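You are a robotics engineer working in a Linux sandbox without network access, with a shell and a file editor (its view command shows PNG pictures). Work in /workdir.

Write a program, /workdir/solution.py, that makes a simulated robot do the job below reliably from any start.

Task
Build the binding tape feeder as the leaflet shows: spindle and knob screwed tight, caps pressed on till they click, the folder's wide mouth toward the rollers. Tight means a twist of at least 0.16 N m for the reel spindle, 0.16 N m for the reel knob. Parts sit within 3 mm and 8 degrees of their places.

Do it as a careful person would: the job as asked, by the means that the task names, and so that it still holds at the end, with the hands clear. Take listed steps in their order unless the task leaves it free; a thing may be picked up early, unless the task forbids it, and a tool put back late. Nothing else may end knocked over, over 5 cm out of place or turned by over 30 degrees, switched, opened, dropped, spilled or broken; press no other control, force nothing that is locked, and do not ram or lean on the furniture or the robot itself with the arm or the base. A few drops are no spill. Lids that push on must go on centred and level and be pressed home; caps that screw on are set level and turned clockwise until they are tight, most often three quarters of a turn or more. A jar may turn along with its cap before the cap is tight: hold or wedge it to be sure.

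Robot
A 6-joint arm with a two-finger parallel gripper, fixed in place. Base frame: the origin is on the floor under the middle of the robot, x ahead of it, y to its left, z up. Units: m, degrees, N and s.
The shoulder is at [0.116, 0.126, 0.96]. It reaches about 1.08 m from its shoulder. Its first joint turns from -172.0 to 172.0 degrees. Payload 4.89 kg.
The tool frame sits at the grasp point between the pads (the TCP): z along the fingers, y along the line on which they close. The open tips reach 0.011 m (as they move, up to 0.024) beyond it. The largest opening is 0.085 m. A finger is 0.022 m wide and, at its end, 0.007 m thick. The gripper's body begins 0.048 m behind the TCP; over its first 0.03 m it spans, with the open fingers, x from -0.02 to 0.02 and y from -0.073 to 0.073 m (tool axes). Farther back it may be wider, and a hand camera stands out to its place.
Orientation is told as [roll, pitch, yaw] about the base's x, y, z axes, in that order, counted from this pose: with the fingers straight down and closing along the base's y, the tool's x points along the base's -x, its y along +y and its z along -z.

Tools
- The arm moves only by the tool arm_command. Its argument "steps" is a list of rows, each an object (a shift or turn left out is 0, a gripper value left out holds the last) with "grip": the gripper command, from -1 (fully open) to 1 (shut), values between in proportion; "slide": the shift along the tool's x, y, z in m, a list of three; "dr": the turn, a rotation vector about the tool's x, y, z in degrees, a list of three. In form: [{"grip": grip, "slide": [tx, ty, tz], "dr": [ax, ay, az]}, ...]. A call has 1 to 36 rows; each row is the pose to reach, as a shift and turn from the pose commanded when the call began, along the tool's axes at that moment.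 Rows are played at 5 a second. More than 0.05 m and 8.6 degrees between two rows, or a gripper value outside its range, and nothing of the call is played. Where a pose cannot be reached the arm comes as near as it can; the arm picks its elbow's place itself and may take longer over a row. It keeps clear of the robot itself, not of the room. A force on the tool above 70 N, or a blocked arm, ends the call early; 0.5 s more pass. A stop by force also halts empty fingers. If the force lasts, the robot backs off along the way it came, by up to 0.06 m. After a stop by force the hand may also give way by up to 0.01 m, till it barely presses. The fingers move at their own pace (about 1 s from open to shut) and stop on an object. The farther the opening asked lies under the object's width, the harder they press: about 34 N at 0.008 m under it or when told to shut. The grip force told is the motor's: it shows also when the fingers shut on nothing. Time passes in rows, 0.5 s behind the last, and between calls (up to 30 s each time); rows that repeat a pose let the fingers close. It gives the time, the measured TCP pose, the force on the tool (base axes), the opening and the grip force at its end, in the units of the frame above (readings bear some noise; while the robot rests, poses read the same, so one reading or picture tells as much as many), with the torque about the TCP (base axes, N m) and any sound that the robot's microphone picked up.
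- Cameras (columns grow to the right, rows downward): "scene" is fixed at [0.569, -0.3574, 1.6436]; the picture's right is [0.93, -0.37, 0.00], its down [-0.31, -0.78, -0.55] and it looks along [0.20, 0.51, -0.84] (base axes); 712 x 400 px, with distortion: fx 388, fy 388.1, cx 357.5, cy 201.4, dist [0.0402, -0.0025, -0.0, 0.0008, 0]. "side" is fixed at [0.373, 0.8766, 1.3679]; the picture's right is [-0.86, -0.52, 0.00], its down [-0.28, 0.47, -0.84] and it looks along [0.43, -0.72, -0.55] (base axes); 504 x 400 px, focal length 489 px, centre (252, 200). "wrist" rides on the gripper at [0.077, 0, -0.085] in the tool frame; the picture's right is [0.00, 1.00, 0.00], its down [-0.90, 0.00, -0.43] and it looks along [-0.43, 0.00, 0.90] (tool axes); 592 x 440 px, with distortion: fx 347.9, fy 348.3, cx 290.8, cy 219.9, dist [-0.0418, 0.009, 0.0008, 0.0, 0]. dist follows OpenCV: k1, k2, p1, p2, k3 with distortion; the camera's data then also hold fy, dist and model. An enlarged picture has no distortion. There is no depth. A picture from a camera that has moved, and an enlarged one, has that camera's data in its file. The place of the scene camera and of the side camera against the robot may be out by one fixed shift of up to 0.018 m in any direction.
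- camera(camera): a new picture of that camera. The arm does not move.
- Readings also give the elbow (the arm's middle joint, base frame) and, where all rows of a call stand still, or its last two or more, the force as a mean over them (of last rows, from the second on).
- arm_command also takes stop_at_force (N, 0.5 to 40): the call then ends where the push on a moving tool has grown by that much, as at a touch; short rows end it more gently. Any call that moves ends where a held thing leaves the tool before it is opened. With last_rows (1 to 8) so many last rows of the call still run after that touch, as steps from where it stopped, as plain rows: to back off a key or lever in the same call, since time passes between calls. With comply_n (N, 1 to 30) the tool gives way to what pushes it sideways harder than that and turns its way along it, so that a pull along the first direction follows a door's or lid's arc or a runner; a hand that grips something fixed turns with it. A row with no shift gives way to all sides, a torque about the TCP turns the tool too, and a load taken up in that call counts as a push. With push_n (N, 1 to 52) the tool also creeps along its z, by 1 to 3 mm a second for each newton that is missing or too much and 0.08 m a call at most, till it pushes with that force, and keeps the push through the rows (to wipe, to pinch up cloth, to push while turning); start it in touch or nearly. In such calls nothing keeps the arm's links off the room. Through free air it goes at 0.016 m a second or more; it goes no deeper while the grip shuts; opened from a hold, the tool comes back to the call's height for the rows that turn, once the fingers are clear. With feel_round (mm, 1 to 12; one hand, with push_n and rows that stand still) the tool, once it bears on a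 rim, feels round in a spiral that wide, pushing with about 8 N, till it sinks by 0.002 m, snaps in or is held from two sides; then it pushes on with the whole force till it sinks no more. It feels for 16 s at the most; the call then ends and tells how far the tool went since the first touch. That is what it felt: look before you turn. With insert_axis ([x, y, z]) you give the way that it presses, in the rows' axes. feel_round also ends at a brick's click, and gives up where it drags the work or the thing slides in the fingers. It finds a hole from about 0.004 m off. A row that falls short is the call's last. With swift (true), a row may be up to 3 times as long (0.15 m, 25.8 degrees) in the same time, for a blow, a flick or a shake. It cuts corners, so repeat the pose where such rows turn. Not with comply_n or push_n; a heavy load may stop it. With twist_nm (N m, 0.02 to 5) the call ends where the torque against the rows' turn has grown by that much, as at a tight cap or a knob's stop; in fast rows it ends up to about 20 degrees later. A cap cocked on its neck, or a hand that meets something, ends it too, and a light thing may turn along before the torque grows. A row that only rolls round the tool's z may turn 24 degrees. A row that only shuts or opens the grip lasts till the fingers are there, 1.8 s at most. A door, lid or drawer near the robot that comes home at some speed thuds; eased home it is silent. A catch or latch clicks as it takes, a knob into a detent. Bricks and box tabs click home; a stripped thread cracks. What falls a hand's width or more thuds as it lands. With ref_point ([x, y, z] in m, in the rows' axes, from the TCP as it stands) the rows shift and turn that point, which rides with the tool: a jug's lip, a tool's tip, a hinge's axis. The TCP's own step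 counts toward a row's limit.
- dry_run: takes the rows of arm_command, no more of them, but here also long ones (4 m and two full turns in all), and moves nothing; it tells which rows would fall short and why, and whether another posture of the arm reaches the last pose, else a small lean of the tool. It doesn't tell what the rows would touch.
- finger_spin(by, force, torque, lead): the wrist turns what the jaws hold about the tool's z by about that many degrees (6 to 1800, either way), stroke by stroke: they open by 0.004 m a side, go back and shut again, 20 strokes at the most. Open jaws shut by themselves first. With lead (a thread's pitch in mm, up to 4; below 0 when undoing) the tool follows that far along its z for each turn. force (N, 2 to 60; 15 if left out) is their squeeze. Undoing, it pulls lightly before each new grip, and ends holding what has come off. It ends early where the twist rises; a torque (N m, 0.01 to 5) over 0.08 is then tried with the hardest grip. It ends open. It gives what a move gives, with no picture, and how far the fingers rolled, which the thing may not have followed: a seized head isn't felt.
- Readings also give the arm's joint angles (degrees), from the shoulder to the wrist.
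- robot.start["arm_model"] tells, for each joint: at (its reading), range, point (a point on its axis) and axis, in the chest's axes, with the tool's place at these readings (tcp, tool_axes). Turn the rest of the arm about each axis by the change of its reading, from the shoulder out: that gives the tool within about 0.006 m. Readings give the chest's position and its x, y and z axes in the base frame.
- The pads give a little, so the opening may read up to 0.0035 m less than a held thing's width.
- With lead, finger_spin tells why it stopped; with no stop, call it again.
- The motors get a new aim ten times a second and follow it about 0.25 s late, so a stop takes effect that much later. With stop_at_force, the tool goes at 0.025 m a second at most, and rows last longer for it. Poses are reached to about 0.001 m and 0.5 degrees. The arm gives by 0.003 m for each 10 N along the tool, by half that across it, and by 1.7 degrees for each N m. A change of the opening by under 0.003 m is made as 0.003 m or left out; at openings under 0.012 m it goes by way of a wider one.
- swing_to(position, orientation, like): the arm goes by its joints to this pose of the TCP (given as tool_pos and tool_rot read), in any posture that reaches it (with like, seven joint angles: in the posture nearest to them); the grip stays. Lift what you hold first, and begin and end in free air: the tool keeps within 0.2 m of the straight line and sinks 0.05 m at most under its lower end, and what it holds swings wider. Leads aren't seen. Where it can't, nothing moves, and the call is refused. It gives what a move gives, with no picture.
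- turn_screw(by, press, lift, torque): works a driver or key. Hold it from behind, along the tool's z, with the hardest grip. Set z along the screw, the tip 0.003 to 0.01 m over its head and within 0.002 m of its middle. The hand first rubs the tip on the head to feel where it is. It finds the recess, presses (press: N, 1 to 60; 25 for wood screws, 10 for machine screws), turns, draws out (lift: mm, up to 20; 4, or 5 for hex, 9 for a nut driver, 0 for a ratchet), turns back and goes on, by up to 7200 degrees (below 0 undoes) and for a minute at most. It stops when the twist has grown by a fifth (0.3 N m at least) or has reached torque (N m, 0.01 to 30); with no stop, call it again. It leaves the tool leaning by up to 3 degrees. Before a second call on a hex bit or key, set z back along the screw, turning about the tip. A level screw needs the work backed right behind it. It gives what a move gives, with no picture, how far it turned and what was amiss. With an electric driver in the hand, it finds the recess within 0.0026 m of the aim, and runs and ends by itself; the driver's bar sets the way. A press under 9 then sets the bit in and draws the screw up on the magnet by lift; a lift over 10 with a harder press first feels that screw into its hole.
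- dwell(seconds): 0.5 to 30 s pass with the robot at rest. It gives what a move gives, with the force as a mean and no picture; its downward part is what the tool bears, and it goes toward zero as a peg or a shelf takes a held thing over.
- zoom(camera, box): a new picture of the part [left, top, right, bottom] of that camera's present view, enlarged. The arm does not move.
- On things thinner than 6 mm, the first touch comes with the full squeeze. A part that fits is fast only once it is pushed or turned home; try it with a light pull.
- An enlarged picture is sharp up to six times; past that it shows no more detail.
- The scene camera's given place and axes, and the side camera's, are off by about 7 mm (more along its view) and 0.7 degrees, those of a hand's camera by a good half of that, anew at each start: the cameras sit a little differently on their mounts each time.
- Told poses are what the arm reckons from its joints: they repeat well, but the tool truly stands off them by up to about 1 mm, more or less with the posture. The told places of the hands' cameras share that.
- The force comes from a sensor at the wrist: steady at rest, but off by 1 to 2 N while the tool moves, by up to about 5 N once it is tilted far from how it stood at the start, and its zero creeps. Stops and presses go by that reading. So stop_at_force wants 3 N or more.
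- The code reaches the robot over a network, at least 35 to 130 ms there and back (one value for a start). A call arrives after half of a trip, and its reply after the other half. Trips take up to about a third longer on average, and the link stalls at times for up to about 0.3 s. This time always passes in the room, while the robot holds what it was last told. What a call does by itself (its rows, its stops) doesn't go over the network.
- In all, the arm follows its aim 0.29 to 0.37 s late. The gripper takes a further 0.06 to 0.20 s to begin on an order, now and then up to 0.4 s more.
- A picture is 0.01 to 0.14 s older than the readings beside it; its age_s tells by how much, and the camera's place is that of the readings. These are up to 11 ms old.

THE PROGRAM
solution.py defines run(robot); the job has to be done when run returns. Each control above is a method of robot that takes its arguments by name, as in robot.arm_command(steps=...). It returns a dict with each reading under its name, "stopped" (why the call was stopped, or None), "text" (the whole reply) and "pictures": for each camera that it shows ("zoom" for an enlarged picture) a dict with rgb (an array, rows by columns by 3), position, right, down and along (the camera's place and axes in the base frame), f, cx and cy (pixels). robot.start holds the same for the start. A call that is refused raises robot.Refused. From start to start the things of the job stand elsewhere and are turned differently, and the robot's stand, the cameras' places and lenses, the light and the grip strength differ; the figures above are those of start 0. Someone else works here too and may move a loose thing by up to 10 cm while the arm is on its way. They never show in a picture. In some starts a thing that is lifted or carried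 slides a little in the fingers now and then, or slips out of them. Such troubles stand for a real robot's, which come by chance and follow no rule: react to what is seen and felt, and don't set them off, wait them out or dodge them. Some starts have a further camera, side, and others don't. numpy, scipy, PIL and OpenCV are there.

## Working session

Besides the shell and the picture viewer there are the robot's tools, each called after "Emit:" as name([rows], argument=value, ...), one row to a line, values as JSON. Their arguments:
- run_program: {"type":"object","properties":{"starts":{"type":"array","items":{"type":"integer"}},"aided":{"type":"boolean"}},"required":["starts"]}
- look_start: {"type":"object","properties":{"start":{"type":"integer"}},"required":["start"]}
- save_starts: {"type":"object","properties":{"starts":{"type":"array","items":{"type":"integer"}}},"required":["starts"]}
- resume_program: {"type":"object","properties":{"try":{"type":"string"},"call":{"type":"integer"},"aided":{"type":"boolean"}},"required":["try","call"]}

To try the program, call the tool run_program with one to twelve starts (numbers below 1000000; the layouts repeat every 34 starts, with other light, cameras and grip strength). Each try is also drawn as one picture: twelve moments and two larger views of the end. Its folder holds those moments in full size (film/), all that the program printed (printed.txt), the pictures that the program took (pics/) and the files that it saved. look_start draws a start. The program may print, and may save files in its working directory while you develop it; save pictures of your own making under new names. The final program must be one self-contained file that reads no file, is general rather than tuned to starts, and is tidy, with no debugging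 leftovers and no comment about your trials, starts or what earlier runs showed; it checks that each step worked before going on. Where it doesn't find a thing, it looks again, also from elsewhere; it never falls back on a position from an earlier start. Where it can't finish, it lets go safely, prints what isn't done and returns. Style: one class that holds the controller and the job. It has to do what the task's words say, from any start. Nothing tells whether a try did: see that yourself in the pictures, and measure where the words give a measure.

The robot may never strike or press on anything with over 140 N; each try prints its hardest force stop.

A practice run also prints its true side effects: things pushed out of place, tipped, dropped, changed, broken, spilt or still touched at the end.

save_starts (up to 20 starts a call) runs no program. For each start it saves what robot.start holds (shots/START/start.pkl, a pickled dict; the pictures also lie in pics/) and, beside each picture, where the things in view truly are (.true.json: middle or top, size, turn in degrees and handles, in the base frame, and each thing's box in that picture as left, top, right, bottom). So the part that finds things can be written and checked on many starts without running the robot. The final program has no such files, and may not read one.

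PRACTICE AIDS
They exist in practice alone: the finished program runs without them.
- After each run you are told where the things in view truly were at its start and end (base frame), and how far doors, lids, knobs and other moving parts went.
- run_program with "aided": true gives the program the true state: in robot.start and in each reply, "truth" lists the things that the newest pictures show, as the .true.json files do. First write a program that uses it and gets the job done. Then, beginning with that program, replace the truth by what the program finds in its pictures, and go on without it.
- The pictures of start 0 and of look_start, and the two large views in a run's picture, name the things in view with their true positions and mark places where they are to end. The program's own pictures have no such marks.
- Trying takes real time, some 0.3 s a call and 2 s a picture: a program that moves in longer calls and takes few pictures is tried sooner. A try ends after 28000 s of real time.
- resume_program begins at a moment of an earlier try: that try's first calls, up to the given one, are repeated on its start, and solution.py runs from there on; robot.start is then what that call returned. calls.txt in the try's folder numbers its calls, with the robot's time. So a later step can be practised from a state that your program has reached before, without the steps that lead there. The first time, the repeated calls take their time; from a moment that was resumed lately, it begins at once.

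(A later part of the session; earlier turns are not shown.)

```bash
cd /workdir; sed -n 165,270p dev/core.py
```

```text
# ------------------------------------------------------------------------------------ things

# Colours as log(red / green), log(blue / green), log(brightness), each with its spread.
PURPLE = (0.24, 0.29, 5.1), (0.11, 0.11, 0.8)
GREEN = (-0.17, -0.14, 4.6), (0.08, 0.08, 0.8)
STEEL = (0.02, -0.04, 4.9), (0.07, 0.08, 0.7)
BLACK = (0.01, -0.02, 3.7), (0.10, 0.10, 0.5)
WHITE = (0.01, -0.01, 5.4), (0.06, 0.07, 0.5)
BLUE = (-0.31, 0.15, 5.0), (0.12, 0.10, 0.7)
NAVY = (0.0, 0.17, 3.9), (0.10, 0.11, 0.6)
RED = (1.0, -0.07, 4.4), (0.30, 0.15, 0.8)
YELLOW = (0.19, -1.15, 4.6), (0.12, 0.35, 0.8)

STUD, PIN_A, PIN_B, PEG = (-52, 0), (40, -24), (28, 26), (85, 8)
BASE_SIZE = np.array([220, 115]) * MM
BASE_TOP = 14 * MM
MAT, TRAY_RIM = 5 * MM, 8 * MM     # a tray's mat over the table, its rim over the mat
BASE = Shape(
    [np.vstack([slab_rim(inset, z) for inset, z in
                ((1.5, 2), (0.4, 2.5), (0, 3.5), (0, 12.5), (0.4, 13.55), (1.5, 14))]),
     block((81.2, 88.8), (4.2, 11.8), (14, 33.9)), turned((3, 14), (3, 24.6), (2, 25.6), at=STUD)]
    + [turned((6, 14), (6, 38), at=pin) for pin in (PIN_A, PIN_B)]
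    + [turned((3, 38), (3, 69.5), (1.9, 71.5), at=pin) for pin in (PIN_A, PIN_B)],
    marks=[slab_rim(0.4, 13.55), ring(2, 25.6, STUD), ring(1.9, 71.5, PIN_A), ring(1.9, 71.5, PIN_B)],
    spacing=4)

# A part's width between the jaws, and the heights above its foot between which they may hold it.
Part = namedtuple("Part", "name count colour width low high shape")
SPINDLE = Part("spindle", 1, STEEL, 26, 6, 15, Shape(
    [turned((12.8, 0), (13, 15)), turned((5, 15), (5, 62.7), (4.2, 63.5)),
     turned((3, 63.5), (3, 73), (2, 74))]))
BUSH = Part("bush", 1, RED, 24, 1.5, 8, Shape(
    [turned((12, 0), (12, 7.4), (11.4, 8))], [ring(5.4, 8), ring(12, 7.4)]))
LOWER_DISC = Part("lower disc", 1, WHITE, 24, 5, 20, Shape(
    [turned((52, 0.3), (52, 2.3)), turned((12, 2.3), (12, 20), (9, 23))], [ring(5.3, 23)]))
ROLL = Part("tape roll", 1, NAVY, 58, 4, 20, Shape(
    [turned((28.9, 0), (28.9, 20))], [ring(12.6, 20), ring(14.2, 20)]))
UPPER_DISC = Part("upper disc", 1, BLUE, 24, 4, 14.5, Shape(
    [turned((52, 0.3), (52, 2.3)), turned((12, 2.3), (12, 14.3), (11.3, 15))],
    [ring(5.3, 15), ring(11.8, 14.5)]))
KNOB = Part("knob", 1, BLACK, 30, 3, 15, Shape(
    [turned((14, 0), (14.9, 1), (14.5, 13.5), (13.3, 16), (9, 17))]))
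ROLLER = Part("roller", 2, STEEL, 18, 8, 26, Shape(
    [turned((9.4, 0.2), (9.5, 1.6)), turned((8, 1.6), (8, 24.5)), turned((9.4, 24.5), (9.4, 25.8))],
    [ring(3.3, 26)]))
CAP = Part("cap", 2, YELLOW, 14, 2, 9, Shape(
    [turned((7, 0), (7, 9), (5, 10.1), (2, 10.9))], [ring(7, 9)]))
FOLDER = Part("folder", 1, STEEL, 16.8, 5, 22, Shape(
    [block((-8.4, 8.4), (-8.4, 8.4), (0, 22), 2), block((-19.9, 23.9), (-8.3, 8.3), (22.1, 23.9)),
     np.vstack([slot(-22, 5.2, 49), slot(-7, 5, 43), slot(16, 2.2, 33.5)]),
     np.vstack([slot(4, 3.1, 36.3), slot(26, 2.2, 34)])]))
PARTS = SPINDLE, BUSH, LOWER_DISC, ROLL, UPPER_DISC, KNOB, ROLLER, CAP, FOLDER
POST = Part("post", 0, STEEL, 12, 19, 38, None)

# The leaflet's steps: where on the base, the heights of that post's top and of the part's seat.
Step = namedtuple("Step", "part site top seat fixing")
STEPS = [
    Step(SPINDLE, STUD, 25.6, 14, "screw"),
    Step(BUSH, STUD, 88, 29, None),
    Step(LOWER_DISC, STUD, 88, 37, None),
    Step(ROLL, STUD, 88, 39.4, None),
    Step(UPPER_DISC, STUD, 88, 60, None),
    Step(KNOB, STUD, 88, 77.5, "screw"),
    Step(ROLLER, PIN_A, 71.5, 38, None),
    Step(ROLLER, PIN_B, 71.5, 38, None),
    Step(CAP, PIN_A, 71.5, 65.4, "press"),
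    Step(CAP, PIN_B, 71.5, 65.4, "press"),
    Step(FOLDER, PEG, 34, 14, None),
]


# ------------------------------------------------------------------------------------ vision

def camera_pose(picture):
    axes = np.array([picture["right"], picture["down"], picture["along"]], float).T
    pose = pose_at(picture["position"])
    pose[:3, :3] = Rotation.from_matrix(axes).as_matrix()
    return pose


def likeness(tones, colour):
    """For each pixel's tone, from 0 to 1, how well it matches the colour."""
    mean, spread = colour
    return np.float32(np.exp(-0.5 * (((tones - mean) / spread) ** 2).sum(-1)))


class View:
    """A picture with the true pose of its camera and the things that may block its sight."""

    BINS = 12

    def __init__(self, picture, eye, cast, blockers):
        rgb = np.asarray(picture["rgb"], np.float32)
        self.size = np.array(rgb.shape[1::-1])
        self.focal = np.array([picture["f"], picture.get("fy", picture["f"])])
        self.centre = np.array([picture["cx"], picture["cy"]])
        self.distortion = picture.get("dist")
        self.eye = eye
        self.blockers = list(blockers)
        red, green, blue = cv2.split(np.log(cv2.GaussianBlur(rgb, (0, 0), 1.0) + 8))
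        self.tone = np.dstack([red - green, blue - green, (red + green + blue) / 3]) - cast
        soft = cv2.GaussianBlur(np.sqrt(rgb), (0, 0), 1.0)
        self.slopes = [cv2.Sobel(soft, -1, *order, scale=1 / 8) for order in ((1, 0), (0, 1))]
        self.grain = max(0.03, np.percentile(np.linalg.norm(self.slopes[0], axis=2), 60))
        self.responses = None
```

```bash
cd /workdir; sed -n 540,1078p dev/core.py
```

```text
    # ---- moving

    def take(self, reply):
        """Notes a reply's readings, and notices a part that has left the fingers."""
        self.reply = reply
        self.tool = tool_at(reply["tool_pos"], *reply["tool_rot"])
        self.gap = reply["finger_gap"]
        if reply.get("stopped"):
            self.aim = self.tool
        if self.held and self.gap < (self.held.width - 5) * MM:
            part, self.held = self.held, None
            self.loose[part.name].insert(0, pose_at((*self.tool[:2, 3], self.table)))
            raise Setback(f"the {part.name} slipped out of the fingers")
        return bool(reply.get("stopped"))

    def follow(self, path, **options):
        """Takes the tool through the poses; tells whether it was stopped on the way."""
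        while path:
            steps = [inverse(self.aim) @ pose for pose in path[:36]]
            turns = Rotation.from_matrix([step[:3, :3] for step in steps])
            count = max(1, np.count_nonzero(np.cumsum(turns.magnitude() > 125 * DEGREE) == 0))
            rows = [{"slide": step[:3, 3].tolist(), "dr": turn.tolist()}
                    for step, turn in zip(steps[:count], turns.as_rotvec(degrees=True))]
            self.aim, path = path[count - 1], path[count:]
            if self.take(self.robot.arm_command(steps=rows, **options)):
                return True
        return False

    def line(self, start, goal, pace):
        """The poses on the way between two poses, kept within the arm's reach."""
        first, last = (np.r_[pose[:3, 3], angles_of(pose)] for pose in (start, goal))
        count = np.ceil(max(np.linalg.norm((last - first)[:3]) / pace,
                            np.linalg.norm((last - first)[3:]) / 7, 1e-6))
        path = [tool_at(row[:3], *row[3:]) for row in np.linspace(first, last, int(count) + 1)[1:]]
        return [shifted(pose, -max(0, overreach(pose) - 0.008) * pose_at(yaw=heading(pose))[:3, 0])
                for pose in path]

    def move(self, goal, pace=0.04, **options):
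        return self.follow(self.line(self.aim, goal, pace), **options)

    def lowest(self, tool):
        """The height of the lowest point of the hand and what it holds, at this pose."""
        points = hand(round(self.gap / MM)).points
        if self.held:
            points = np.vstack([points, place(self.in_hand, self.held.shape.points)])
        return place(tool, points)[:, 2].min()

    def travel(self, goal):
        """Goes up, over whatever stands on the way, and down to the goal."""
        start, path = self.aim, []
        ends = [start, goal]
        if self.base is not None:
            ends = [shifted(end, max(0, self.table + FREE_HEIGHT - self.lowest(end)) * UP)
                    for end in ends]
        for waypoint in (*ends, goal):
            if not np.allclose(waypoint, start, atol=1e-5):
                path += self.line(start, waypoint, 0.025 if self.held else 0.04)
            start = waypoint
        if self.follow(path + [goal]):
            raise Setback("the arm was stopped on its way")

    def settle_aim(self):
        """Commands the present aim outright, since a stopped call leaves it slightly unsure."""
        self.take(self.robot.swing_to(position=self.aim[:3, 3].tolist(),
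                                      orientation=((angles_of(self.aim) + 180) % 360 - 180).tolist(),
                                      like=self.reply["joint angles"]))

    def jaws(self, opening):
        grip = float(np.clip(1 - 2 * opening / FULL_OPENING, -1, 1))
        self.take(self.robot.arm_command(steps=[{"grip": grip}, {"grip": grip}]))

    def rise(self):
        self.move(shifted(self.aim, max(0, self.table + FREE_HEIGHT - self.lowest(self.aim)) * UP),
                  0.02)

    # ---- looking

    @property
    def table(self):
        return self.base[2, 3]

    def view(self, points=None, margin=0.01):
        """A wrist picture; enlarged on the points, if there are any."""
        if points is None:
            picture = self.robot.camera(camera="wrist")["pictures"]["wrist"]
        else:
            local = place(inverse(self.tool @ self.mount), points)
            depth = np.maximum(local[:, 2:], 0.02)
            size = np.array(self.lens["rgb"].shape[1::-1])
            low, high = (np.clip(pick((local[:, :2] + pad) / depth, axis=0) * self.lens["f"]
                                 + (self.lens["cx"], self.lens["cy"]), 0, size)
                         for pick, pad in ((np.min, -margin), (np.max, margin)))
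            half = size / 2 * np.clip(((high - low) / size).max(), 0.2, 0.9)
            middle = np.clip((low + high) / 2, half, size - half)
            box = np.r_[middle - half, middle + half].tolist()
            picture = self.robot.zoom(camera="wrist", box=box)["pictures"]["zoom"]
        blockers = [(hand(round(self.gap / MM)), self.tool)]
        if self.held:
            blockers.append((self.held.shape, self.tool @ self.in_hand))
        return View(picture, self.tool @ self.mount, self.cast, blockers)

    def look_at(self, point, height=0.21, yaw=0, pitch=0):
        """Points the camera at the point from this height, leaning out as far as reach needs."""
        bearing = np.degrees(np.arctan2(point[1], point[0] - SHOULDER[0]))
        for lean in range(pitch, -50, -5):
            tool = pose_at(pitch=lean, yaw=bearing) @ tool_at(yaw=yaw)
            eye = tool @ self.mount
            tool[:3, 3] = point + eye[:3, 2] * height / eye[2, 2] - eye[:3, 3]
            if overreach(tool) < 0:
                return self.travel(tool)
        raise Setback("a place to look from is out of reach")

    def seat_of(self, step, height=None):
        return self.base @ pose_at(np.array([*step.site, step.seat if height is None else height]) * MM)

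    def fit_base(self, view, guess, give, spans):
        """Fits the base, as far as it is built, to one view; returns the support and the pose."""
        pose = fit([view], self.built, guess, give, spans)
        return view.support(self.built, pose), pose

    def spot_base(self, view, rough=False):
        """The base's pose anywhere in the view, or None. If rough, its size tells its height."""
        eye = view.eye[:3, 3]
        level = eye[2] - 0.5 if self.base is None else self.table + BASE_TOP
        fits = [(0.0, None)]
        for rectangle, sides in view.patches(PURPLE, level, 0.002, 0.03)[:3]:
            if self.base is None:
                rectangle[:3, 3] = eye + (rectangle[:3, 3] - eye) * BASE_SIZE[0] / sides[0]
            for turn in (0, 180):
                guess = rectangle @ pose_at(-BASE_TOP * UP, yaw=turn)
                fits += [self.fit_base(view, guess, (10, 10, 10 * rough, 0, 0, 5), spans)
                         for spans in ((12, 8, 5, 3, 2, 1), (5, 4, 3, 2, 1.5, 1))]
        support, pose = max(fits, key=score)
        return pose if support > 0.5 else None

    def base_shows(self):
        """Looks for the base in a wide view from here; tells whether it was found."""
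        pose = self.spot_base(self.view(), rough=self.base is None)
        if pose is not None:
            self.base = pose
        return pose is not None

    def find_base(self):
        """Finds the base in a wide view, looking from further places till it shows."""
        if self.base is not None:
            for yaw, height in ((0, 0.3), (-60, 0.3), (60, 0.4)):
                self.look_at(self.base[:3, 3], height, yaw)
                if self.base_shows():
                    return
        for bearing in (10, -25, 45, -60, 80):
            self.travel(pose_at(SHOULDER, yaw=bearing) @ tool_at((0.57, 0, 0.24), pitch=-8))
            if self.base_shows():
                return
        raise Setback("the base isn't to be seen")

    def track_base(self):
        """Measures the base anew from here; tells whether it still was where it had been."""
        view = self.view(place(self.base, BASE.points))
        support, pose = max((self.fit_base(view, self.base, (3, 3, 0, 0, 0, 2), spans)
                             for spans in ((1, 0.6, 0.5), (6, 4, 2, 1, 0.6, 0.5))), key=score)
        if support > 0.5:
            self.base = pose
        elif not self.base_shows():
            self.find_base()
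        return support > 0.5

    def calibrate(self):
        """Learns how the camera sits on its mount, and its colour cast, from views of the base."""
        views, poses = [], []
        for how in ((0.33, 0, 0), (0.21, -135, 0), (0.21, -45, 0), (0.21, 45, 0), (0.21, 135, 0),
                    (0.17, 0, -30)):
            self.look_at(self.base[:3, 3] + BASE_TOP * UP, *how)
            views.append(self.view(place(self.base, BASE.points), 0.015))
            poses.append(self.spot_base(views[-1], rough=True))
            if poses[-1] is None:
                raise Setback("the base is no longer where it was")
        # First the one shift of the camera that brings the sightings together, then all at once.
        terms = np.vstack([np.c_[-view.eye[:3, :3], np.eye(3)] for view in views])
        shift, position = np.split(np.linalg.lstsq(
            terms, np.concatenate([pose[:3, 3] for pose in poses]), rcond=None)[0], 2)
        told = views[0].eye
        for view in views:
            view.eye = view.eye @ pose_at(shift)
        pose = fit(views, BASE, pose_at(position, yaw=yaw_of(poses[0])), (3, 3, 3, 0.2, 0.2, 1),
                   (3, 2, 1.5, 1, 1, 0.7, 0.7, 0.5, 0.5), camera_give=(4, 4, 4, 0.6, 0.6, 0.6))
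        self.note("calib", np.array([view.support(BASE, pose) for view in views]), pose, pose[:2, 2] / DEGREE, shift / MM, (inverse(told) @ views[0].eye)[:3, 3] / MM, Rotation.from_matrix((inverse(told) @ views[0].eye)[:3, :3]).as_rotvec(degrees=True))
        if min(view.support(BASE, pose) for view in views) < 0.55:
            raise Setback("the views of the base don't agree")
        self.base = pose_at(pose[:3, 3], yaw=yaw_of(pose))
        self.mount = self.mount @ inverse(told) @ views[0].eye
        tones = views[0].lookup(views[0].tone, views[0].project(place(pose, ring(40, 14) * MM)))
        self.cast += (np.median(tones, 0) - PURPLE[0]) * [1, 1, 0]

    def rests(self, part):
        """The poses in which a loose part may lie, with its foot's middle over the origin."""
        return [pose_at(yaw=yaw) for yaw in (range(0, 360, 12) if part is FOLDER else [0])]

    def give(self, part, along=(3, 3, 3)):
        return (*along, 0, 0, 8 * (part is FOLDER))

    def sightings(self, view, part, around, radius):
        """Where the view shows this part loose: (belief, pose) pairs, the surest first."""
        found = []
        for pose in view.search(part.shape, part.colour, self.rests(part), around, radius, 6):
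            pose = fit([view], part.shape, pose, self.give(part, (3, 3, 2)), (3, 2, 1))
            if not any(step.part is part and apart(pose, self.seat_of(step)) < 0.05
                       for step in self.done):
                found.append((view.belief(part, pose), pose))
        return sorted((item for item in found if item[0] > 0.45), key=score, reverse=True)

    def survey(self):
        """Finds the trays, and the parts on them."""
        self.look_at(self.base[:3, 3], 0.55)
        sightings = {part.name: [] for part in PARTS}
        for tray, _ in self.view().patches(GREEN, self.table + MAT, 0.01)[:2]:
            self.look_at(tray[:3, 3], 0.32)
            view = self.view()
            for tray, sides in view.patches(GREEN, self.table + MAT, 0.03)[:1]:
                self.trays.append((tray, sides))
            for part in PARTS:
                sightings[part.name] += self.sightings(view, part, tray[:3, 3], 0.18)
        for part in PARTS:
            poses = self.loose[part.name]
            for _, pose in sorted(sightings[part.name], key=score, reverse=True):
                if len(poses) < part.count and all(apart(pose, other) > 0.012 for other in poses):
                    poses.append(pose)

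    def confirm(self, part, first, guesses):
        """Checks sightings from a second side, which also tells their height."""
        self.look_at(guesses[0][:3, 3], yaw=40)
        views = [first, self.view(place(guesses[0], part.shape.points), 0.02)]
        best = 0.0, None
        for rise in np.array([0, -5, 9, 20, 35, 50]) * MM:
            for guess in guesses:
                ray = place(guess, [0, 0, part.shape.height / 2]) - first.eye[:3, 3]
                pose = fit(views, part.shape, shifted(guess, ray * rise / ray[2]), self.give(part),
                           (3, 2, 1, 0.6))
                best = max(best, (np.mean([view.belief(part, pose) for view in views]), pose),
                           key=score)
            if best[0] > 0.7:
                break
        return best[1] if best[0] > 0.55 else None

    def find(self, part):
        """The pose of a loose part: looked for where it last was, then farther around."""
        known = self.loose[part.name]
        places = [(pose[:3, 3], 0.21, 0.13) for pose in known[:1]]
        places += [(pose[:3, 3], 0.33, 0.25) for pose in known + [self.base] + [
            tray for tray, _ in self.trays]]
        for point, height, radius in places:
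            point = np.r_[point[:2], self.table + MAT]
            self.look_at(point, height, -40)
            view = self.view()
            guesses = [pose for _, pose in self.sightings(view, part, point, radius)]
            while guesses:
                same = [pose for pose in guesses if apart(pose, guesses[0]) < 0.012]
                guesses = [pose for pose in guesses if apart(pose, guesses[0]) >= 0.012]
                pose = self.confirm(part, view, same)
                if pose is not None:
                    known.sort(key=lambda other: apart(other, pose))
                    known[:1] = [pose]
                    return pose
        raise Setback(f"the {part.name} isn't to be seen")

    # ---- taking and carrying

    def obstacles(self, near, spare):
        """Points on everything known near a place, but for those within spare of it."""
        things = [(self.built, self.base)] + [
            (part.shape, pose) for part in PARTS for pose in self.loose[part.name]
            if apart(pose, near) > 0.005]
        clouds = [place(pose, shape.points[::2]) for shape, pose in things]
        for tray, sides in self.trays:
            corners = (sides / 2 + 0.003) * [(-1, -1), (1, -1), (1, 1), (-1, 1), (-1, -1)]
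            rim = np.linspace(corners[:-1], corners[1:], 60).reshape(-1, 2)
            clouds.append(place(tray, np.c_[rim, [TRAY_RIM] * len(rim)]))
        points = np.vstack(clouds)
        distance = np.linalg.norm(points[:, :2] - near[:2, 3], axis=1)
        return points[(distance < 0.14) & (distance > spare)]

    def easiest(self, options, opening, points, lift):
        """Of the (cost, tool pose) options, the best one that is in reach and clear of things."""
        shape, best = hand(round(opening / MM)), (np.inf, None)
        for cost, tool in sorted(options, key=score):
            if (cost < best[0] and abs(wrist_roll(tool)) < MOST_ROLL and overreach(tool) < 0
                    and overreach(shifted(tool, lift * UP)) < 0.008):
                room = shape.distance(place(inverse(tool), points))
                if room > -2 * MM:
                    best = min(best, (cost + 30 * max(0, 6 - room / MM), tool), key=score)
        return best[1]

    def plan_grasp(self, part, pose, opening, spare=0.0):
        """The tool's pose for holding an upright part: as straight down as reach allows."""
        yaws = yaw_of(pose) + np.array([0, 180]) if part is FOLDER else range(0, 360, 10)
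        options = []
        for lean in range(0, 50, 5):
            tips = part.low + 11 * np.sin(lean * DEGREE)
            crossing = (tips + part.high) / 2
            depth = (crossing - tips) * MM / np.cos(lean * DEGREE) - tip_length(part.width * MM)
            for yaw in yaws if tips < part.high - 2 else ():
                for pitch in {-lean, lean}:
                    tool = tool_at(pose[:3, 3] + crossing * MM * UP, pitch=pitch, yaw=yaw)
                    tool = shifted(tool, depth * tool[:3, 2])
                    options.append((10 * lean + 0.3 * abs(wrist_roll(tool)), tool))
        tool = self.easiest(options, opening, self.obstacles(pose, spare), FREE_HEIGHT)
        if tool is None:
            raise Setback(f"there is no way to get at the {part.name}")
        return tool

    def measure(self, part, pose, give, spans):
        """Fits a part to an enlarged picture from here; returns the support and the pose."""
        view = self.view(place(pose, part.shape.points))
        del view.blockers[1:]
        pose = fit([view], part.shape, pose, give, spans)
        return view.support(part.shape, pose), pose

    def pick(self, part, pose):
        """Grips the part, and measures how it sits in the hand."""
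        opening = (part.width + 18) * MM
        grasp = self.plan_grasp(part, pose, opening)
        above = (part.shape.height + 0.012 - part.low * MM) * UP
        self.travel(shifted(grasp, above))
        self.settle_aim()
        support, seen = self.measure(part, pose, self.give(part, (2, 2, 0)), (3, 1.5, 0.8, 0.5))
        if support < 0.5:
            raise Setback(f"the {part.name} is no longer where it was")
        grasp = shifted(grasp, seen[:3, 3] - pose[:3, 3])
        self.jaws(opening)
        self.move(shifted(grasp, above))
        if self.move(grasp, 0.003, stop_at_force=6):
            raise Setback(f"the fingers met something on their way to the {part.name}")
        self.jaws(0)
        if abs(self.gap / MM - part.width + 1) > 4:
            raise Setback(f"the fingers missed the {part.name}")
        support, seen = self.measure(part, seen, self.give(part, (2, 2, 0)), (2, 1, 0.6, 0.4))
        self.held, self.in_hand, self.origin = part, inverse(self.tool) @ seen, seen
        self.note("in hand", self.in_hand[:3, 3] / MM, support)
        self.loose[part.name] = [other for other in self.loose[part.name]
                                 if apart(other, pose) > 0.012]

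    def plan_mount(self, step):
        """The tool's pose with the held part on its seat."""
        seat, options = self.seat_of(step), []
        for yaw in [0] if step.part is FOLDER else range(0, 360, 10):
            tool = seat @ pose_at(yaw=yaw) @ inverse(self.in_hand)
            wanted = 110 if step.fixing == "screw" else 0
            options.append((0.3 * abs(wrist_roll(tool) - wanted), tool))
        points = self.obstacles(seat, 6.5 * MM)
        points = points[points[:, 2] > seat[2, 3] + 0.5 * MM]
        tool = self.easiest(options, (step.part.width + 8) * MM, points,
                            (step.top - step.seat + 10) * MM)
        if tool is None:
            raise Setback(f"there is no way to bring the {step.part.name} to its place")
        return tool

    def check_hold(self):
        part = self.held
        expected = self.tool @ self.in_hand
        support, seen = self.measure(part, expected, (2, 2, 2, 3, 3, 3 * (part is FOLDER)), (3, 2, 1, 0.6, 0.4))
        self.note("hold", support, (inverse(self.tool) @ seen - self.in_hand)[:3, 3] / MM, seen[:2, 2] / DEGREE)

    def carry(self, step):
        """Brings the held part just over its post, as the base now stands."""
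        self.rise()
        for _ in range(4):
            goal = self.plan_mount(step)
            self.travel(shifted(goal, (self.table + FREE_HEIGHT - self.lowest(goal)) * UP))
            before = self.seat_of(step)
            if self.track_base() and apart(before, self.seat_of(step)) < 4 * MM:
                break
        else:
            raise Setback("the base doesn't stay in place")
        self.check_hold()
        self.move(shifted(self.plan_mount(step), (step.top - step.seat + 4) * MM * UP), 0.015)

    # ---- fitting

    def height_over_seat(self, step):
        return (self.tool @ self.in_hand - self.seat_of(step))[2, 3]

    def lower(self, step, rest):
        """Lowers the held part along its post till it is at most rest above its seat."""
        for force in (5, 7, 10, 12):
            goal = shifted(self.aim, -(self.height_over_seat(step) + 3 * MM) * UP)
            self.move(goal, 0.0015, stop_at_force=force)
            self.note("lower", self.height_over_seat(step) / MM, (self.tool @ self.in_hand - self.seat_of(step))[:2, 3] / MM, self.reply["wrist_force"], self.reply.get("heard"))
            if self.height_over_seat(step) < rest:
                return
        raise Setback(f"the {step.part.name} doesn't go down on its post")

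    def roll(self, degrees, pace, **options):
        """Turns the tool about its own axis, clockwise from above for positive degrees."""
        count = int(np.ceil(abs(degrees) / pace))
        rows = [{"dr": [0, 0, degrees * (k + 1) / count]} for k in range(count)]
        self.aim = self.aim @ pose_at(yaw=degrees)
        return self.take(self.robot.arm_command(steps=rows, **options))

    def screw(self, step):
        """Runs the held part down its thread stroke by stroke, then tightens it."""
        width = step.part.width * MM
        lowest = self.tool[2, 3] - self.height_over_seat(step)
        self.held = None
        centre = self.tool[:3, 3].copy()
        for stroke in range(14):
            self.jaws(width - 3 * MM)
            self.move(shifted(self.aim, -np.clip(self.aim[2, 3] - lowest, 0, 0.7 * MM) * UP))
            tight = self.roll(wrist_roll(self.aim) + 110, 20, twist_nm=0.1)
            self.note("stroke", stroke, tight, wrist_roll(self.tool), (self.tool[:3, 3] - centre) / MM, self.reply["wrist_force"], self.reply["wrist_torque"], self.gap, self.reply["grip_force"], self.reply.get("heard"))
            self.jaws(width + 8 * MM)
            self.roll(wrist_roll(self.aim) - (30 if tight else 110) - 1e-3, 20)
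            if tight:
                break
        self.tighten(step)

    def tighten(self, step):
        """Turns on in small steps till the twist, read at rest, is well over what counts as tight.

        It doesn't stop on the torque, since the hand turns back a little after such a stop.
        """
        zero, twists = self.reply["wrist_torque"][2], [0.0]
        self.jaws(0)
        while max(twists) < FIRM_TWIST and len(twists) < 45:
            self.follow([self.aim @ pose_at(yaw=2)] * 2)
            twists.append(self.reply["wrist_torque"][2] - zero)
        self.note("tight", zero, np.array(twists))
        if max(twists) < LEAST_TWIST:
            raise Setback(f"the {step.part.name} doesn't get tight")

    def press(self, step):
        """Presses the held cap down till it clicks."""
        for force in (12, 22):
            self.move(shifted(self.aim, -(self.height_over_seat(step) + 8 * MM) * UP), 0.001,
                      stop_at_force=force)
            self.note("press", self.height_over_seat(step) / MM, self.reply["wrist_force"], self.reply.get("heard"))
            if self.reply.get("heard"):
                return
        raise Setback("the cap doesn't click")

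    def let_go(self, part):
        self.held = None
        self.jaws((part.width + 10) * MM)
        self.rise()
        self.jaws(FULL_OPENING)

    def is_seated(self, step):
        self.track_base()
        seat = self.seat_of(step)
        view = self.view(place(seat, step.part.shape.points))
        view.blockers.append((self.built, self.base))
        pose = fit([view], step.part.shape, seat, self.give(step.part, (0.2, 0.2, 4)), (3, 2, 1, 0.6))
        self.note("seated", view.belief(step.part, pose), (pose - seat)[:3, 3] / MM)
        return view.belief(step.part, pose) > 0.4 and abs(pose - seat)[2, 3] < 2 * MM

    def draw_base_in(self):
        """Draws the base nearer by a post, if the hand can't stand upright over all its places."""
        for _ in range(4):
            excess = max(overreach(tool_at(self.seat_of(step, step.top + 45)[:3, 3]))
                         for step in STEPS)
            if excess < 0.003:
                return
            post, opening = self.base @ pose_at(np.r_[PIN_B, 0] * MM), 0.034
            grasp = self.plan_grasp(POST, post, opening, 0.01)
            self.travel(shifted(grasp, 0.08 * UP))
            before = self.base
            if not self.track_base() or apart(before, self.base) > 3 * MM:
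                continue
            self.jaws(opening)
            if not self.move(grasp, 0.004, stop_at_force=6):
                self.jaws(0)
                inward = -self.base[:3, 1] * np.sign(self.base[:3, 1] @ self.base[:3, 3])
                pull = (1.3 * excess + 0.012) * inward
                self.move(shifted(grasp, pull), 0.004, stop_at_force=25)
                self.base = shifted(self.base, pull)
            self.let_go(POST._replace(width=24))
            self.find_base()
            self.note("drawn", excess, self.base[:3, 3], yaw_of(self.base), yaw_of(before))
        raise Setback("the base stays out of reach")

    def put_back(self):
        """Frees the hand: a held part is set down where it was taken."""
        if self.held:
            part = self.held
            self.rise()
            goal = self.origin @ inverse(self.in_hand)
            self.travel(shifted(goal, 0.015 * UP))
            self.move(shifted(goal, -0.003 * UP), 0.002, stop_at_force=5)
            self.loose[part.name].insert(0, self.origin)
            self.let_go(part)
        else:
            self.jaws(min(self.gap + 0.01, FULL_OPENING))
            self.rise()
            self.jaws(FULL_OPENING)

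    # ---- the job

    def note(self, *what):
        pass

    def assemble(self, step):
        self.draw_base_in()
        self.pick(step.part, self.find(step.part))
        self.carry(step)
        self.lower(step, {"screw": 8, "press": 3, None: 1.5}[step.fixing] * MM)
        if step.fixing == "screw":
            self.screw(step)
        elif step.fixing == "press" and not self.reply.get("heard"):
            self.press(step)
        self.let_go(step.part)
        if not self.is_seated(step):
            raise Setback(f"the {step.part.name} isn't on its seat")
        self.done.append(step)
        self.built = self.built.joined(step.part.shape, np.r_[step.site, step.seat] * MM)

    def build(self):
        for _ in range(4):
            try:
                self.find_base()
                self.calibrate()
                break
            except Setback as setback:
                print(f"Trying again: {setback}.")
        self.survey()
        for step in STEPS:
            for _ in range(2):
                try:
                    self.assemble(step)
                    break
                except Setback as setback:
                    print(f"Trying again: {setback}.")
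                    self.put_back()
            else:
                print("Not done:", step.part.name)
                return
        self.look_at(self.base[:3, 3], 0.35)


def run(robot):
    FeederBuilder(robot).build()
```

```bash
cd /workdir; cat dev/wrap.py dev/dbg.py dev/ed.py dev/lg.sh; cat solution.py; ls runs
```

```text
"""Logging wrapper for development."""
import sys, time, pickle, traceback, functools
import numpy as np, cv2
import core
np.set_printoptions(precision=2,suppress=True,linewidth=200)
def fmt(x):
    if isinstance(x,(float,np.floating)): return '%.3g'%x if abs(x)<100 else '%.1f'%x
    if isinstance(x,np.ndarray) and x.shape==(4,4): return '<%s yaw%.1f up%s>'%((x[:3,3]*1e3).round(1),core.yaw_of(x),x[:3,2].round(2))
    if isinstance(x,core.Part): return x.name
    if isinstance(x,core.Step): return x.part.name+str(x.site)
    if isinstance(x,(tuple,list)): return '('+','.join(fmt(y) for y in x)+')'
    if isinstance(x,core.View): return 'V%d'%x.n
    if isinstance(x,core.Shape): return 'shape'
    return str(x)
class Proxy:
    def __init__(s,r,log): s.r=r; s.log=log; s.n=0; s.start=r.start; s.Refused=r.Refused; s.t=0; s.pic=None; s.pics={}
    def __getattr__(s,k):
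        f=getattr(s.r,k)
        def g(**kw):
            s.n+=1
            try: r=f(**kw)
            except s.Refused as e:
                s.log('   #%d %s REFUSED %s'%(s.n,k,e)); raise
            s.t=r.get('time_s',s.t)
            if 'tool_pos' in r:
                o={a:b for a,b in kw.items() if a not in('steps','position','orientation','like')}
                s.log('   #%d t%.0f %s n%d %s pos%s rot%s F%s T%s gap%.1f/%.0f %s %s'%(s.n,s.t,k[:5],len(kw.get('steps',())),o or '',r['tool_pos'],r['tool_rot'],r['wrist_force'],r['wrist_torque'],r['finger_gap']*1e3,r['grip_force'],r.get('heard') or '',(r.get('stopped') or '')[:160]))
            else:
                s.pic=list(r['pictures'].values())[0]; s.truth=r.get('truth')
            return r
        return g
def run(robot,hook=None):
    F=open('log.txt','w')
    def log(x): F.write(x+'\n'); F.flush()
    P=Proxy(robot,log); B=core.FeederBuilder; views={}
    def trace(name):
        f=getattr(B,name)
        @functools.wraps(f)
        def g(self,*a,**k):
            t=time.process_time()
            try: r=f(self,*a,**k)
            except core.Setback as e: log('%s%s !! %s'%(name,fmt(a),e)); raise
            log('%s%s -> %s  [%.1fs]'%(name,fmt(a[:2]),fmt(r),time.process_time()-t)); return r
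        setattr(B,name,g)
    for n in 'fit_base spot_base calibrate sightings confirm find plan_grasp measure pick plan_mount assemble put_back is_seated on_post set_upright'.split():
        if hasattr(B,n): trace(n)
    v0=B.view
    def view(self,*a,**k):
        v=v0(self,*a,**k); v.n=P.n
        views[P.n]=dict({k:x for k,x in P.pic.items() if k!='rgb'},tool=self.tool,gap=self.gap,eye=v.eye.copy(),cast=self.cast.copy(),base=self.base,held=self.held and self.held.name,in_hand=self.in_hand,done=len(self.done),truth=P.truth,fits=[])
        log('   #%d view f%.0f'%(P.n,P.pic['f'])); return v
    B.view=view
    f0=core.fit
    def fit(vs,shape,pose,*a,**k):
        r=f0(vs,shape,pose,*a,**k)
        name=([p.name for p in core.PARTS if p.shape is shape]+['base'])[0]
        for v in vs: views[v.n]['fits'].append((name,pose,r,v.eye))
        return r
    core.fit=fit
    B.note=lambda self,*a: log('NOTE '+' '.join(fmt(x) for x in a))
    core.print=lambda *a: (log('PRINT '+' '.join(map(str,a))),print(*a))
    t=time.time()
    try:
        b=B(P)
        (hook or B.build)(b)
    except Exception:
        log(traceback.format_exc()); print(traceback.format_exc()[-150:])
    finally:
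        pickle.dump(views,open('views.pkl','wb'))
        print('sim %.0fs real %.0fs calls %d'%(P.t,time.time()-t,P.n))
import sys; sys.path.insert(0,'/workdir/dev')
import pickle,numpy as np,cv2,time,json
np.set_printoptions(precision=2,suppress=True,linewidth=200)
def draw(rgb,view,items,scale=1.0,gamma=0.75):
    im=(255*(rgb/255.)**gamma).astype(np.uint8)
    im=cv2.resize(im,None,fx=scale,fy=scale,interpolation=cv2.INTER_CUBIC if scale>1 else cv2.INTER_AREA)
    for shape,pose in items:
        P,n,w=view.outline(shape,pose); ok=view.shows(P)
        for (u,v),o in zip(view.project(P),ok):
            if abs(u)<3000 and abs(v)<3000: cv2.circle(im,(int(((u+.5)*scale-.5)*8),int(((v+.5)*scale-.5)*8)),6,(0,255,255) if o else (255,0,0),-1,cv2.LINE_AA,3)
    return im
def sheet(ims,cols,f='/workdir/dev/m.png'):
    h=max(i.shape[0] for i in ims); w=max(i.shape[1] for i in ims)
    W=np.zeros((h*((len(ims)+cols-1)//cols),w*cols,3),np.uint8)
    for k,i in enumerate(ims): W[h*(k//cols):h*(k//cols)+i.shape[0],w*(k%cols):w*(k%cols)+i.shape[1]]=i
    cv2.imwrite(f,W[...,::-1])
import glob,core
from core import *
BY={p.name:p for p in PARTS}
def load(run,n):
    run=glob.glob('/workdir/runs/%s*'%run)[0]
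    if run not in _C: _C[run]=pickle.load(open(run+'/views.pkl','rb'))
    d=_C[run][n]; fs=sorted((f for f in glob.glob(run+'/pics/*.png') if '/000_' not in f),key=lambda f:int(f.split('/')[-1].split('_')[0])); ks=sorted(_C[run]); f=fs[ks.index(n)-len(ks)]
    pic=dict(d,rgb=cv2.imread(f)[...,::-1].copy())
    v=View(pic,d['eye'] if 'eye' in d else camera_pose(pic)@d['correction'],d['cast'],[(hand(round(d['gap']*1e3)),d['tool'])]); v.d=d; v.rgb=pic['rgb']; v.n=n
    return v
_C={}
def builder(v):
    b=FeederBuilder.__new__(FeederBuilder); d=v.d
    b.base=d['base']; b.held=BY.get(d['held']); b.in_hand=d['in_hand']; b.tool=d['tool']; b.gap=d['gap']; b.done=STEPS[:d['done']]; b.cast=d['cast']; b.view=lambda *a,**k: v
    b.built=BASE
    for st in b.done: b.built=b.built.joined(st.part.shape,np.r_[st.site,st.seat]*MM)
    if b.held: v.blockers.append((b.held.shape,b.tool@b.in_hand))
    return b
def show(run,ns,cols=2,scale=1.2,f='/workdir/dev/m.png',k=-1):
    ims=[]
    for n in ns:
        v=load(run,n); items=[]
        if v.d['fits'] and k is not None:
            name,p0,p,eye=v.d['fits'][k]; v.eye=eye; items=[(BASE if name=='base' else BY[name].shape,p)]
            if name=='base' and v.d['base'] is not None:
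                items=[(builder(v).built,p)]
        im=draw(v.rgb,v,items,scale); cv2.putText(im,str(n),(5,20),0,.7,(255,255,0),2); ims.append(im)
    sheet(ims,cols,f)
if __name__=='__main__':
    show(sys.argv[1],[int(x) for x in sys.argv[2].split(',')],*[t(x) for t,x in zip((int,float),sys.argv[3:])])
class Ed:
    def __init__(s,p='/workdir/dev/core.py'): s.p=p; s.s=open(p).read()
    def rep(s,a,b,n=1):
        assert s.s.count(a)==n,(s.s.count(a),a); s.s=s.s.replace(a,b)
    def between(s,a,b,new):
        assert s.s.count(a)==1,(s.s.count(a),a); i=s.s.index(a); j=s.s.index(b,i+1); s.s=s.s[:i]+new+s.s[j:]
    def __enter__(s): return s
    def __exit__(s,t,*a):
        if t is None: compile(s.s,s.p,'exec'); open(s.p,'w').write(s.s)
#!/bin/bash
# compact log of a run
grep -v '^   #' /workdir/runs/$1*/log.txt | grep -v '^sightings\|^plan_mount\|^confirm\|^measure\|^is_seated\|^pick.*None\|NOTE stroke.*False\|^put_back\|^assemble.*None' | sed 's/ up\[[^]]*\]//g; s/  \[[0-9.]*s\]//; s/^fit_base(\(V[0-9]*\),<[^>]*>)/fb \1/; s/^plan_grasp([^>]*>)/grasp/; s/^NOTE //' | cut -c1-190
import sys; sys.path.insert(0,'/workdir/dev')
from wrap import run
002_start0
004_start0
005_start0
006_start15
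007_start15
008_start15
009_start15
010_start15
011_start0
011_start11
011_start13
011_start16
011_start3
011_start4
011_start5
011_start9
012_start15
013_start0
013_start16
013_start3
013_start5
014_start0
014_start16
014_start5
015_start0
015_start11
015_start16
015_start3
015_start5
015_start9
016_start5
017_start16
018_start35
018_start36
018_start38
018_start40
018_start41
018_start42
018_start44
018_start46
018_start47
018_start48
018_start51
018_start52
```

```bash
cd /workdir; for d in runs/018_*; do echo $d; grep -A3 'NOTE tight' $d/log.txt | grep -v '^   #\|^--\|^fit_base' | cut -c1-260; grep -m1 'NOTE stroke' $d/log.txt | cut -c1-200; done; ls runs/018_start36 runs/018_start36/film
```

```text
runs/018_start35
NOTE tight 0.02 [0.   0.25]
NOTE tight 0.02 [0.   0.14 0.17 0.16 0.14 0.1  0.   0.01 0.19 0.19 0.21 0.24 0.24 0.15 0.23 0.27]
NOTE stroke 0 False -110.4 [ 0.1 -0.7 -0.5] (1.1,-2.7,-0.6) (0.01,-0.08,0.04) 0.0256 21.2 None
runs/018_start36
runs/018_start38
NOTE tight 0.01 [0.   0.25]
NOTE tight 0.03 [ 0.    0.12  0.17  0.21  0.2   0.16  0.13  0.1  -0.01  0.02  0.19  0.23  0.21  0.13  0.24  0.14  0.28]
NOTE stroke 0 False -110.4 [ 0.  -0.6 -0.6] (-0.9,-3.7,0.8) (0,-0.04,0.03) 0.0256 21 None
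runs/018_start40
runs/018_start41
NOTE tight 0.01 [0.   0.07 0.09 0.1  0.07 0.04 0.09 0.12 0.11 0.15 0.16 0.17 0.21 0.24 0.22 0.27]
NOTE tight 0.03 [0.   0.12 0.15 0.14 0.2  0.22 0.21 0.17 0.13 0.11 0.08 0.03 0.09 0.22 0.22 0.22 0.28]
NOTE stroke 0 False -109.8 [-0.2  0.1 -0.6] (-0.1,-0.1,0.1) (-0.01,0.01,0.01) 0.0256 23.3 None
runs/018_start42
runs/018_start44
NOTE tight 0.01 [0.  0.3]
NOTE tight 0.02 [0.   0.2  0.21 0.24 0.26]
NOTE stroke 0 False -109.9 [ 0.4 -0.5 -0.7] (2.3,-1.6,0) (-0.05,0.02,0.03) 0.0255 20.4 None
runs/018_start46
NOTE tight 0 [0.   0.29]
NOTE tight 0 [0.   0.21 0.23 0.24 0.27]
NOTE stroke 0 False -110.0 [-0.2 -0.6 -0.6] (3.7,-0.9,-0.1) (-0.06,0.07,0.02) 0.0256 20.5 None
runs/018_start47
NOTE tight 0 [0.  0.3]
NOTE tight -0.02 [0.   0.23 0.25]
NOTE stroke 0 False -110.1 [-0.2 -0.8 -0.5] (-2.8,-2.4,1.4) (0.04,-0.02,0.04) 0.0255 19.2 None
runs/018_start48
NOTE tight -0.01 [0.   0.24 0.23 0.29]
NOTE tight 0.01 [0.   0.04 0.05 0.07 0.09 0.11 0.15 0.19 0.18 0.2  0.23 0.26]
NOTE stroke 0 False -109.4 [ 0.  -0.2 -0.5] (0.5,-0.2,0) (-0.05,0,0.03) 0.0255 22.9 None
runs/018_start51
NOTE tight -0.01 [0.   0.06 0.09 0.11 0.14 0.15 0.16 0.21 0.21 0.24 0.21 0.15 0.14 0.14 0.14 0.21 0.26]
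NOTE tight -0.02 [0.   0.17 0.19 0.22 0.24 0.27]
NOTE stroke 0 False -110.2 [ 0.2 -0.5 -0.7] (-2.6,-2.6,0.5) (0.01,0,0.03) 0.0259 20.3 None
runs/018_start52
NOTE tight 0.01 [0.   0.13 0.16 0.15 0.15 0.14 0.11 0.09 0.04 0.02 0.02 0.09 0.17 0.2  0.2  0.24 0.21 0.27]
NOTE tight -0.03 [0.   0.14 0.12 0.1  0.01 0.09 0.14 0.17 0.18 0.22 0.24 0.27]
NOTE stroke 0 False -109.6 [ 0.3 -0.3 -0.6] (-0.2,-0.8,-0.5) (0.03,0.01,0.03) 0.0256 25.2 None
runs/018_start36:
calls.txt
film
film.png
log.txt
pics
printed.txt
solution.py
views.pkl

runs/018_start36/film:
00_0s.png
01_5s.png
02_19s.png
03_28s.png
04_33s.png
05_45s.png
06_59s.png
07_69s.png
08_77s.png
09_86s.png
10_98s.png
11_101s.png
```

```bash
cd /workdir; python3 dev/dbg.py 018_start36 43,45 2 1.2; grep -n -B12 -A25 'left the tool' runs/018_start36/log.txt | cut -c1-220
```

```text
96-   #30 view f1172
97-measure(spindle,<[881.4 -22.8 754.9] yaw0.0 up[0. 0. 1.]>) -> (0.965,<[881.6 -22.4 754.9] yaw0.0 up[0. 0. 1.]>)  [0.1s]
98-   #31 t62 arm_c n2  pos[0.8813, -0.0228, 0.8651] rot[0.1, 0.2, -10.1] F[0.1, -0.2, -0.1] T[0.02, 0.0, 0.02] gap44.0/0  
99-   #32 t63 arm_c n1  pos[0.8813, -0.0228, 0.8651] rot[0.1, 0.2, -10.1] F[-0.1, 0.0, -0.1] T[0.0, -0.02, 0.02] gap44.0/0  
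100-   #33 t69 arm_c n27 {'stop_at_force': 6} pos[0.8816, -0.023, 0.7844] rot[0.1, 0.2, -10.1] F[-0.1, -0.3, 0.1] T[0.04, -0.05, -0.01] gap44.0/0  
101-   #34 t70 arm_c n2  pos[0.8816, -0.023, 0.7846] rot[0.1, 0.2, -10.1] F[0.0, -0.1, 0.2] T[0.01, -0.03, 0.01] gap25.7/21  
102-   #35 view f691
103-measure(spindle,<[881.6 -22.4 754.9] yaw0.0 up[0. 0. 1.]>) -> (0.978,<[881.7 -22.9 754.9] yaw0.0 up[0. 0. 1.]>)  [0.1s]
104-NOTE in hand [-0.23  0.08 29.68] 0.978
105-pick(spindle,<[881.4 -22.8 754.9] yaw0.0 up[0. 0. 1.]>) -> None  [0.3s]
106-   #36 t73 arm_c n6  pos[0.8817, -0.0227, 0.8902] rot[0.1, 0.2, -10.1] F[-0.1, -0.1, -1.4] T[0.02, -0.01, -0.01] gap25.7/21  
107-plan_mount(spindle(-52, 0)) -> <[878.  219.6 793.7] yaw-60.1 up[ 0. -0. -1.]>  [0.0s]
108:   #37 t77 arm_c n18  pos[0.8784, 0.2062, 0.89] rot[0.2, 0.3, 113.0] F[-0.3, 0.1, -0.1] T[0.0, -0.07, -0.01] gap0.0/17 thud stopped in row 18: the held thing left the tool; the commanded pose is now the measured one
109-assemble(spindle(-52, 0)) !! the spindle slipped out of the fingers
110-PRINT Trying again: the spindle slipped out of the fingers.
111-   #38 t78 arm_c n2  pos[0.8783, 0.2066, 0.8896] rot[0.2, 0.3, 113.0] F[-0.1, -0.3, -0.1] T[0.05, -0.02, 0.0] gap9.9/0  
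112-   #39 t79 arm_c n1  pos[0.8783, 0.2066, 0.8896] rot[0.2, 0.3, 113.0] F[0.0, -0.3, -0.1] T[0.05, -0.02, 0.0] gap9.9/0  
113-   #40 t81 arm_c n2  pos[0.8783, 0.2066, 0.8896] rot[0.2, 0.3, 113.0] F[-0.2, 0.1, -0.1] T[-0.01, -0.04, 0.0] gap85.3/0  
114-put_back() -> None  [0.0s]
115-   #41 t86 arm_c n18  pos[0.8625, 0.2115, 0.8778] rot[0.2, 0.2, -12.2] F[0.3, -0.2, 0.2] T[0.03, 0.02, 0.0] gap85.3/0  
116-   #42 t87 arm_c n3  pos[0.86, 0.2119, 0.8767] rot[0.0, -0.3, -25.8] F[0.1, -0.2, -0.3] T[0.03, 0.0, -0.01] gap85.3/0  
117-   #43 view f348
118-sightings(V43,spindle) -> ()  [0.4s]
119-   #44 t89 arm_c n5  pos[0.8087, 0.2365, 0.9964] rot[0.0, -0.3, -25.7] F[0.3, -0.2, -0.1] T[0.03, 0.04, 0.0] gap85.3/0  
120-   #45 view f348
121-sightings(V45,spindle) -> ()  [0.4s]
122-   #46 t91 arm_c n2  pos[0.8007, 0.2025, 0.9965] rot[0.1, 0.2, -28.4] F[0.1, -0.1, 0.0] T[0.02, 0.02, 0.0] gap85.3/0  
123-   #47 view f348
124-sightings(V47,spindle) -> ()  [0.5s]
125-   #48 t94 arm_c n8  pos[0.7768, -0.0683, 0.997] rot[0.1, -0.1, -49.4] F[0.2, 0.5, 0.2] T[-0.05, 0.03, 0.01] gap85.3/0  
126-   #49 view f348
127-sightings(V49,spindle) -> ()  [0.5s]
128-   #50 t98 arm_c n15  pos[0.7441, 0.477, 0.9963] rot[0.0, 0.3, -8.6] F[-0.1, -0.4, 0.3] T[0.06, -0.04, 0.01] gap85.3/0  
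129-   #51 view f348
130-sightings(V51,spindle) -> ()  [0.4s]
131-find(spindle) !! the spindle isn't to be seen
132-assemble(spindle(-52, 0)) !! the spindle isn't to be seen
133-PRINT Trying again: the spindle isn't to be seen.
```

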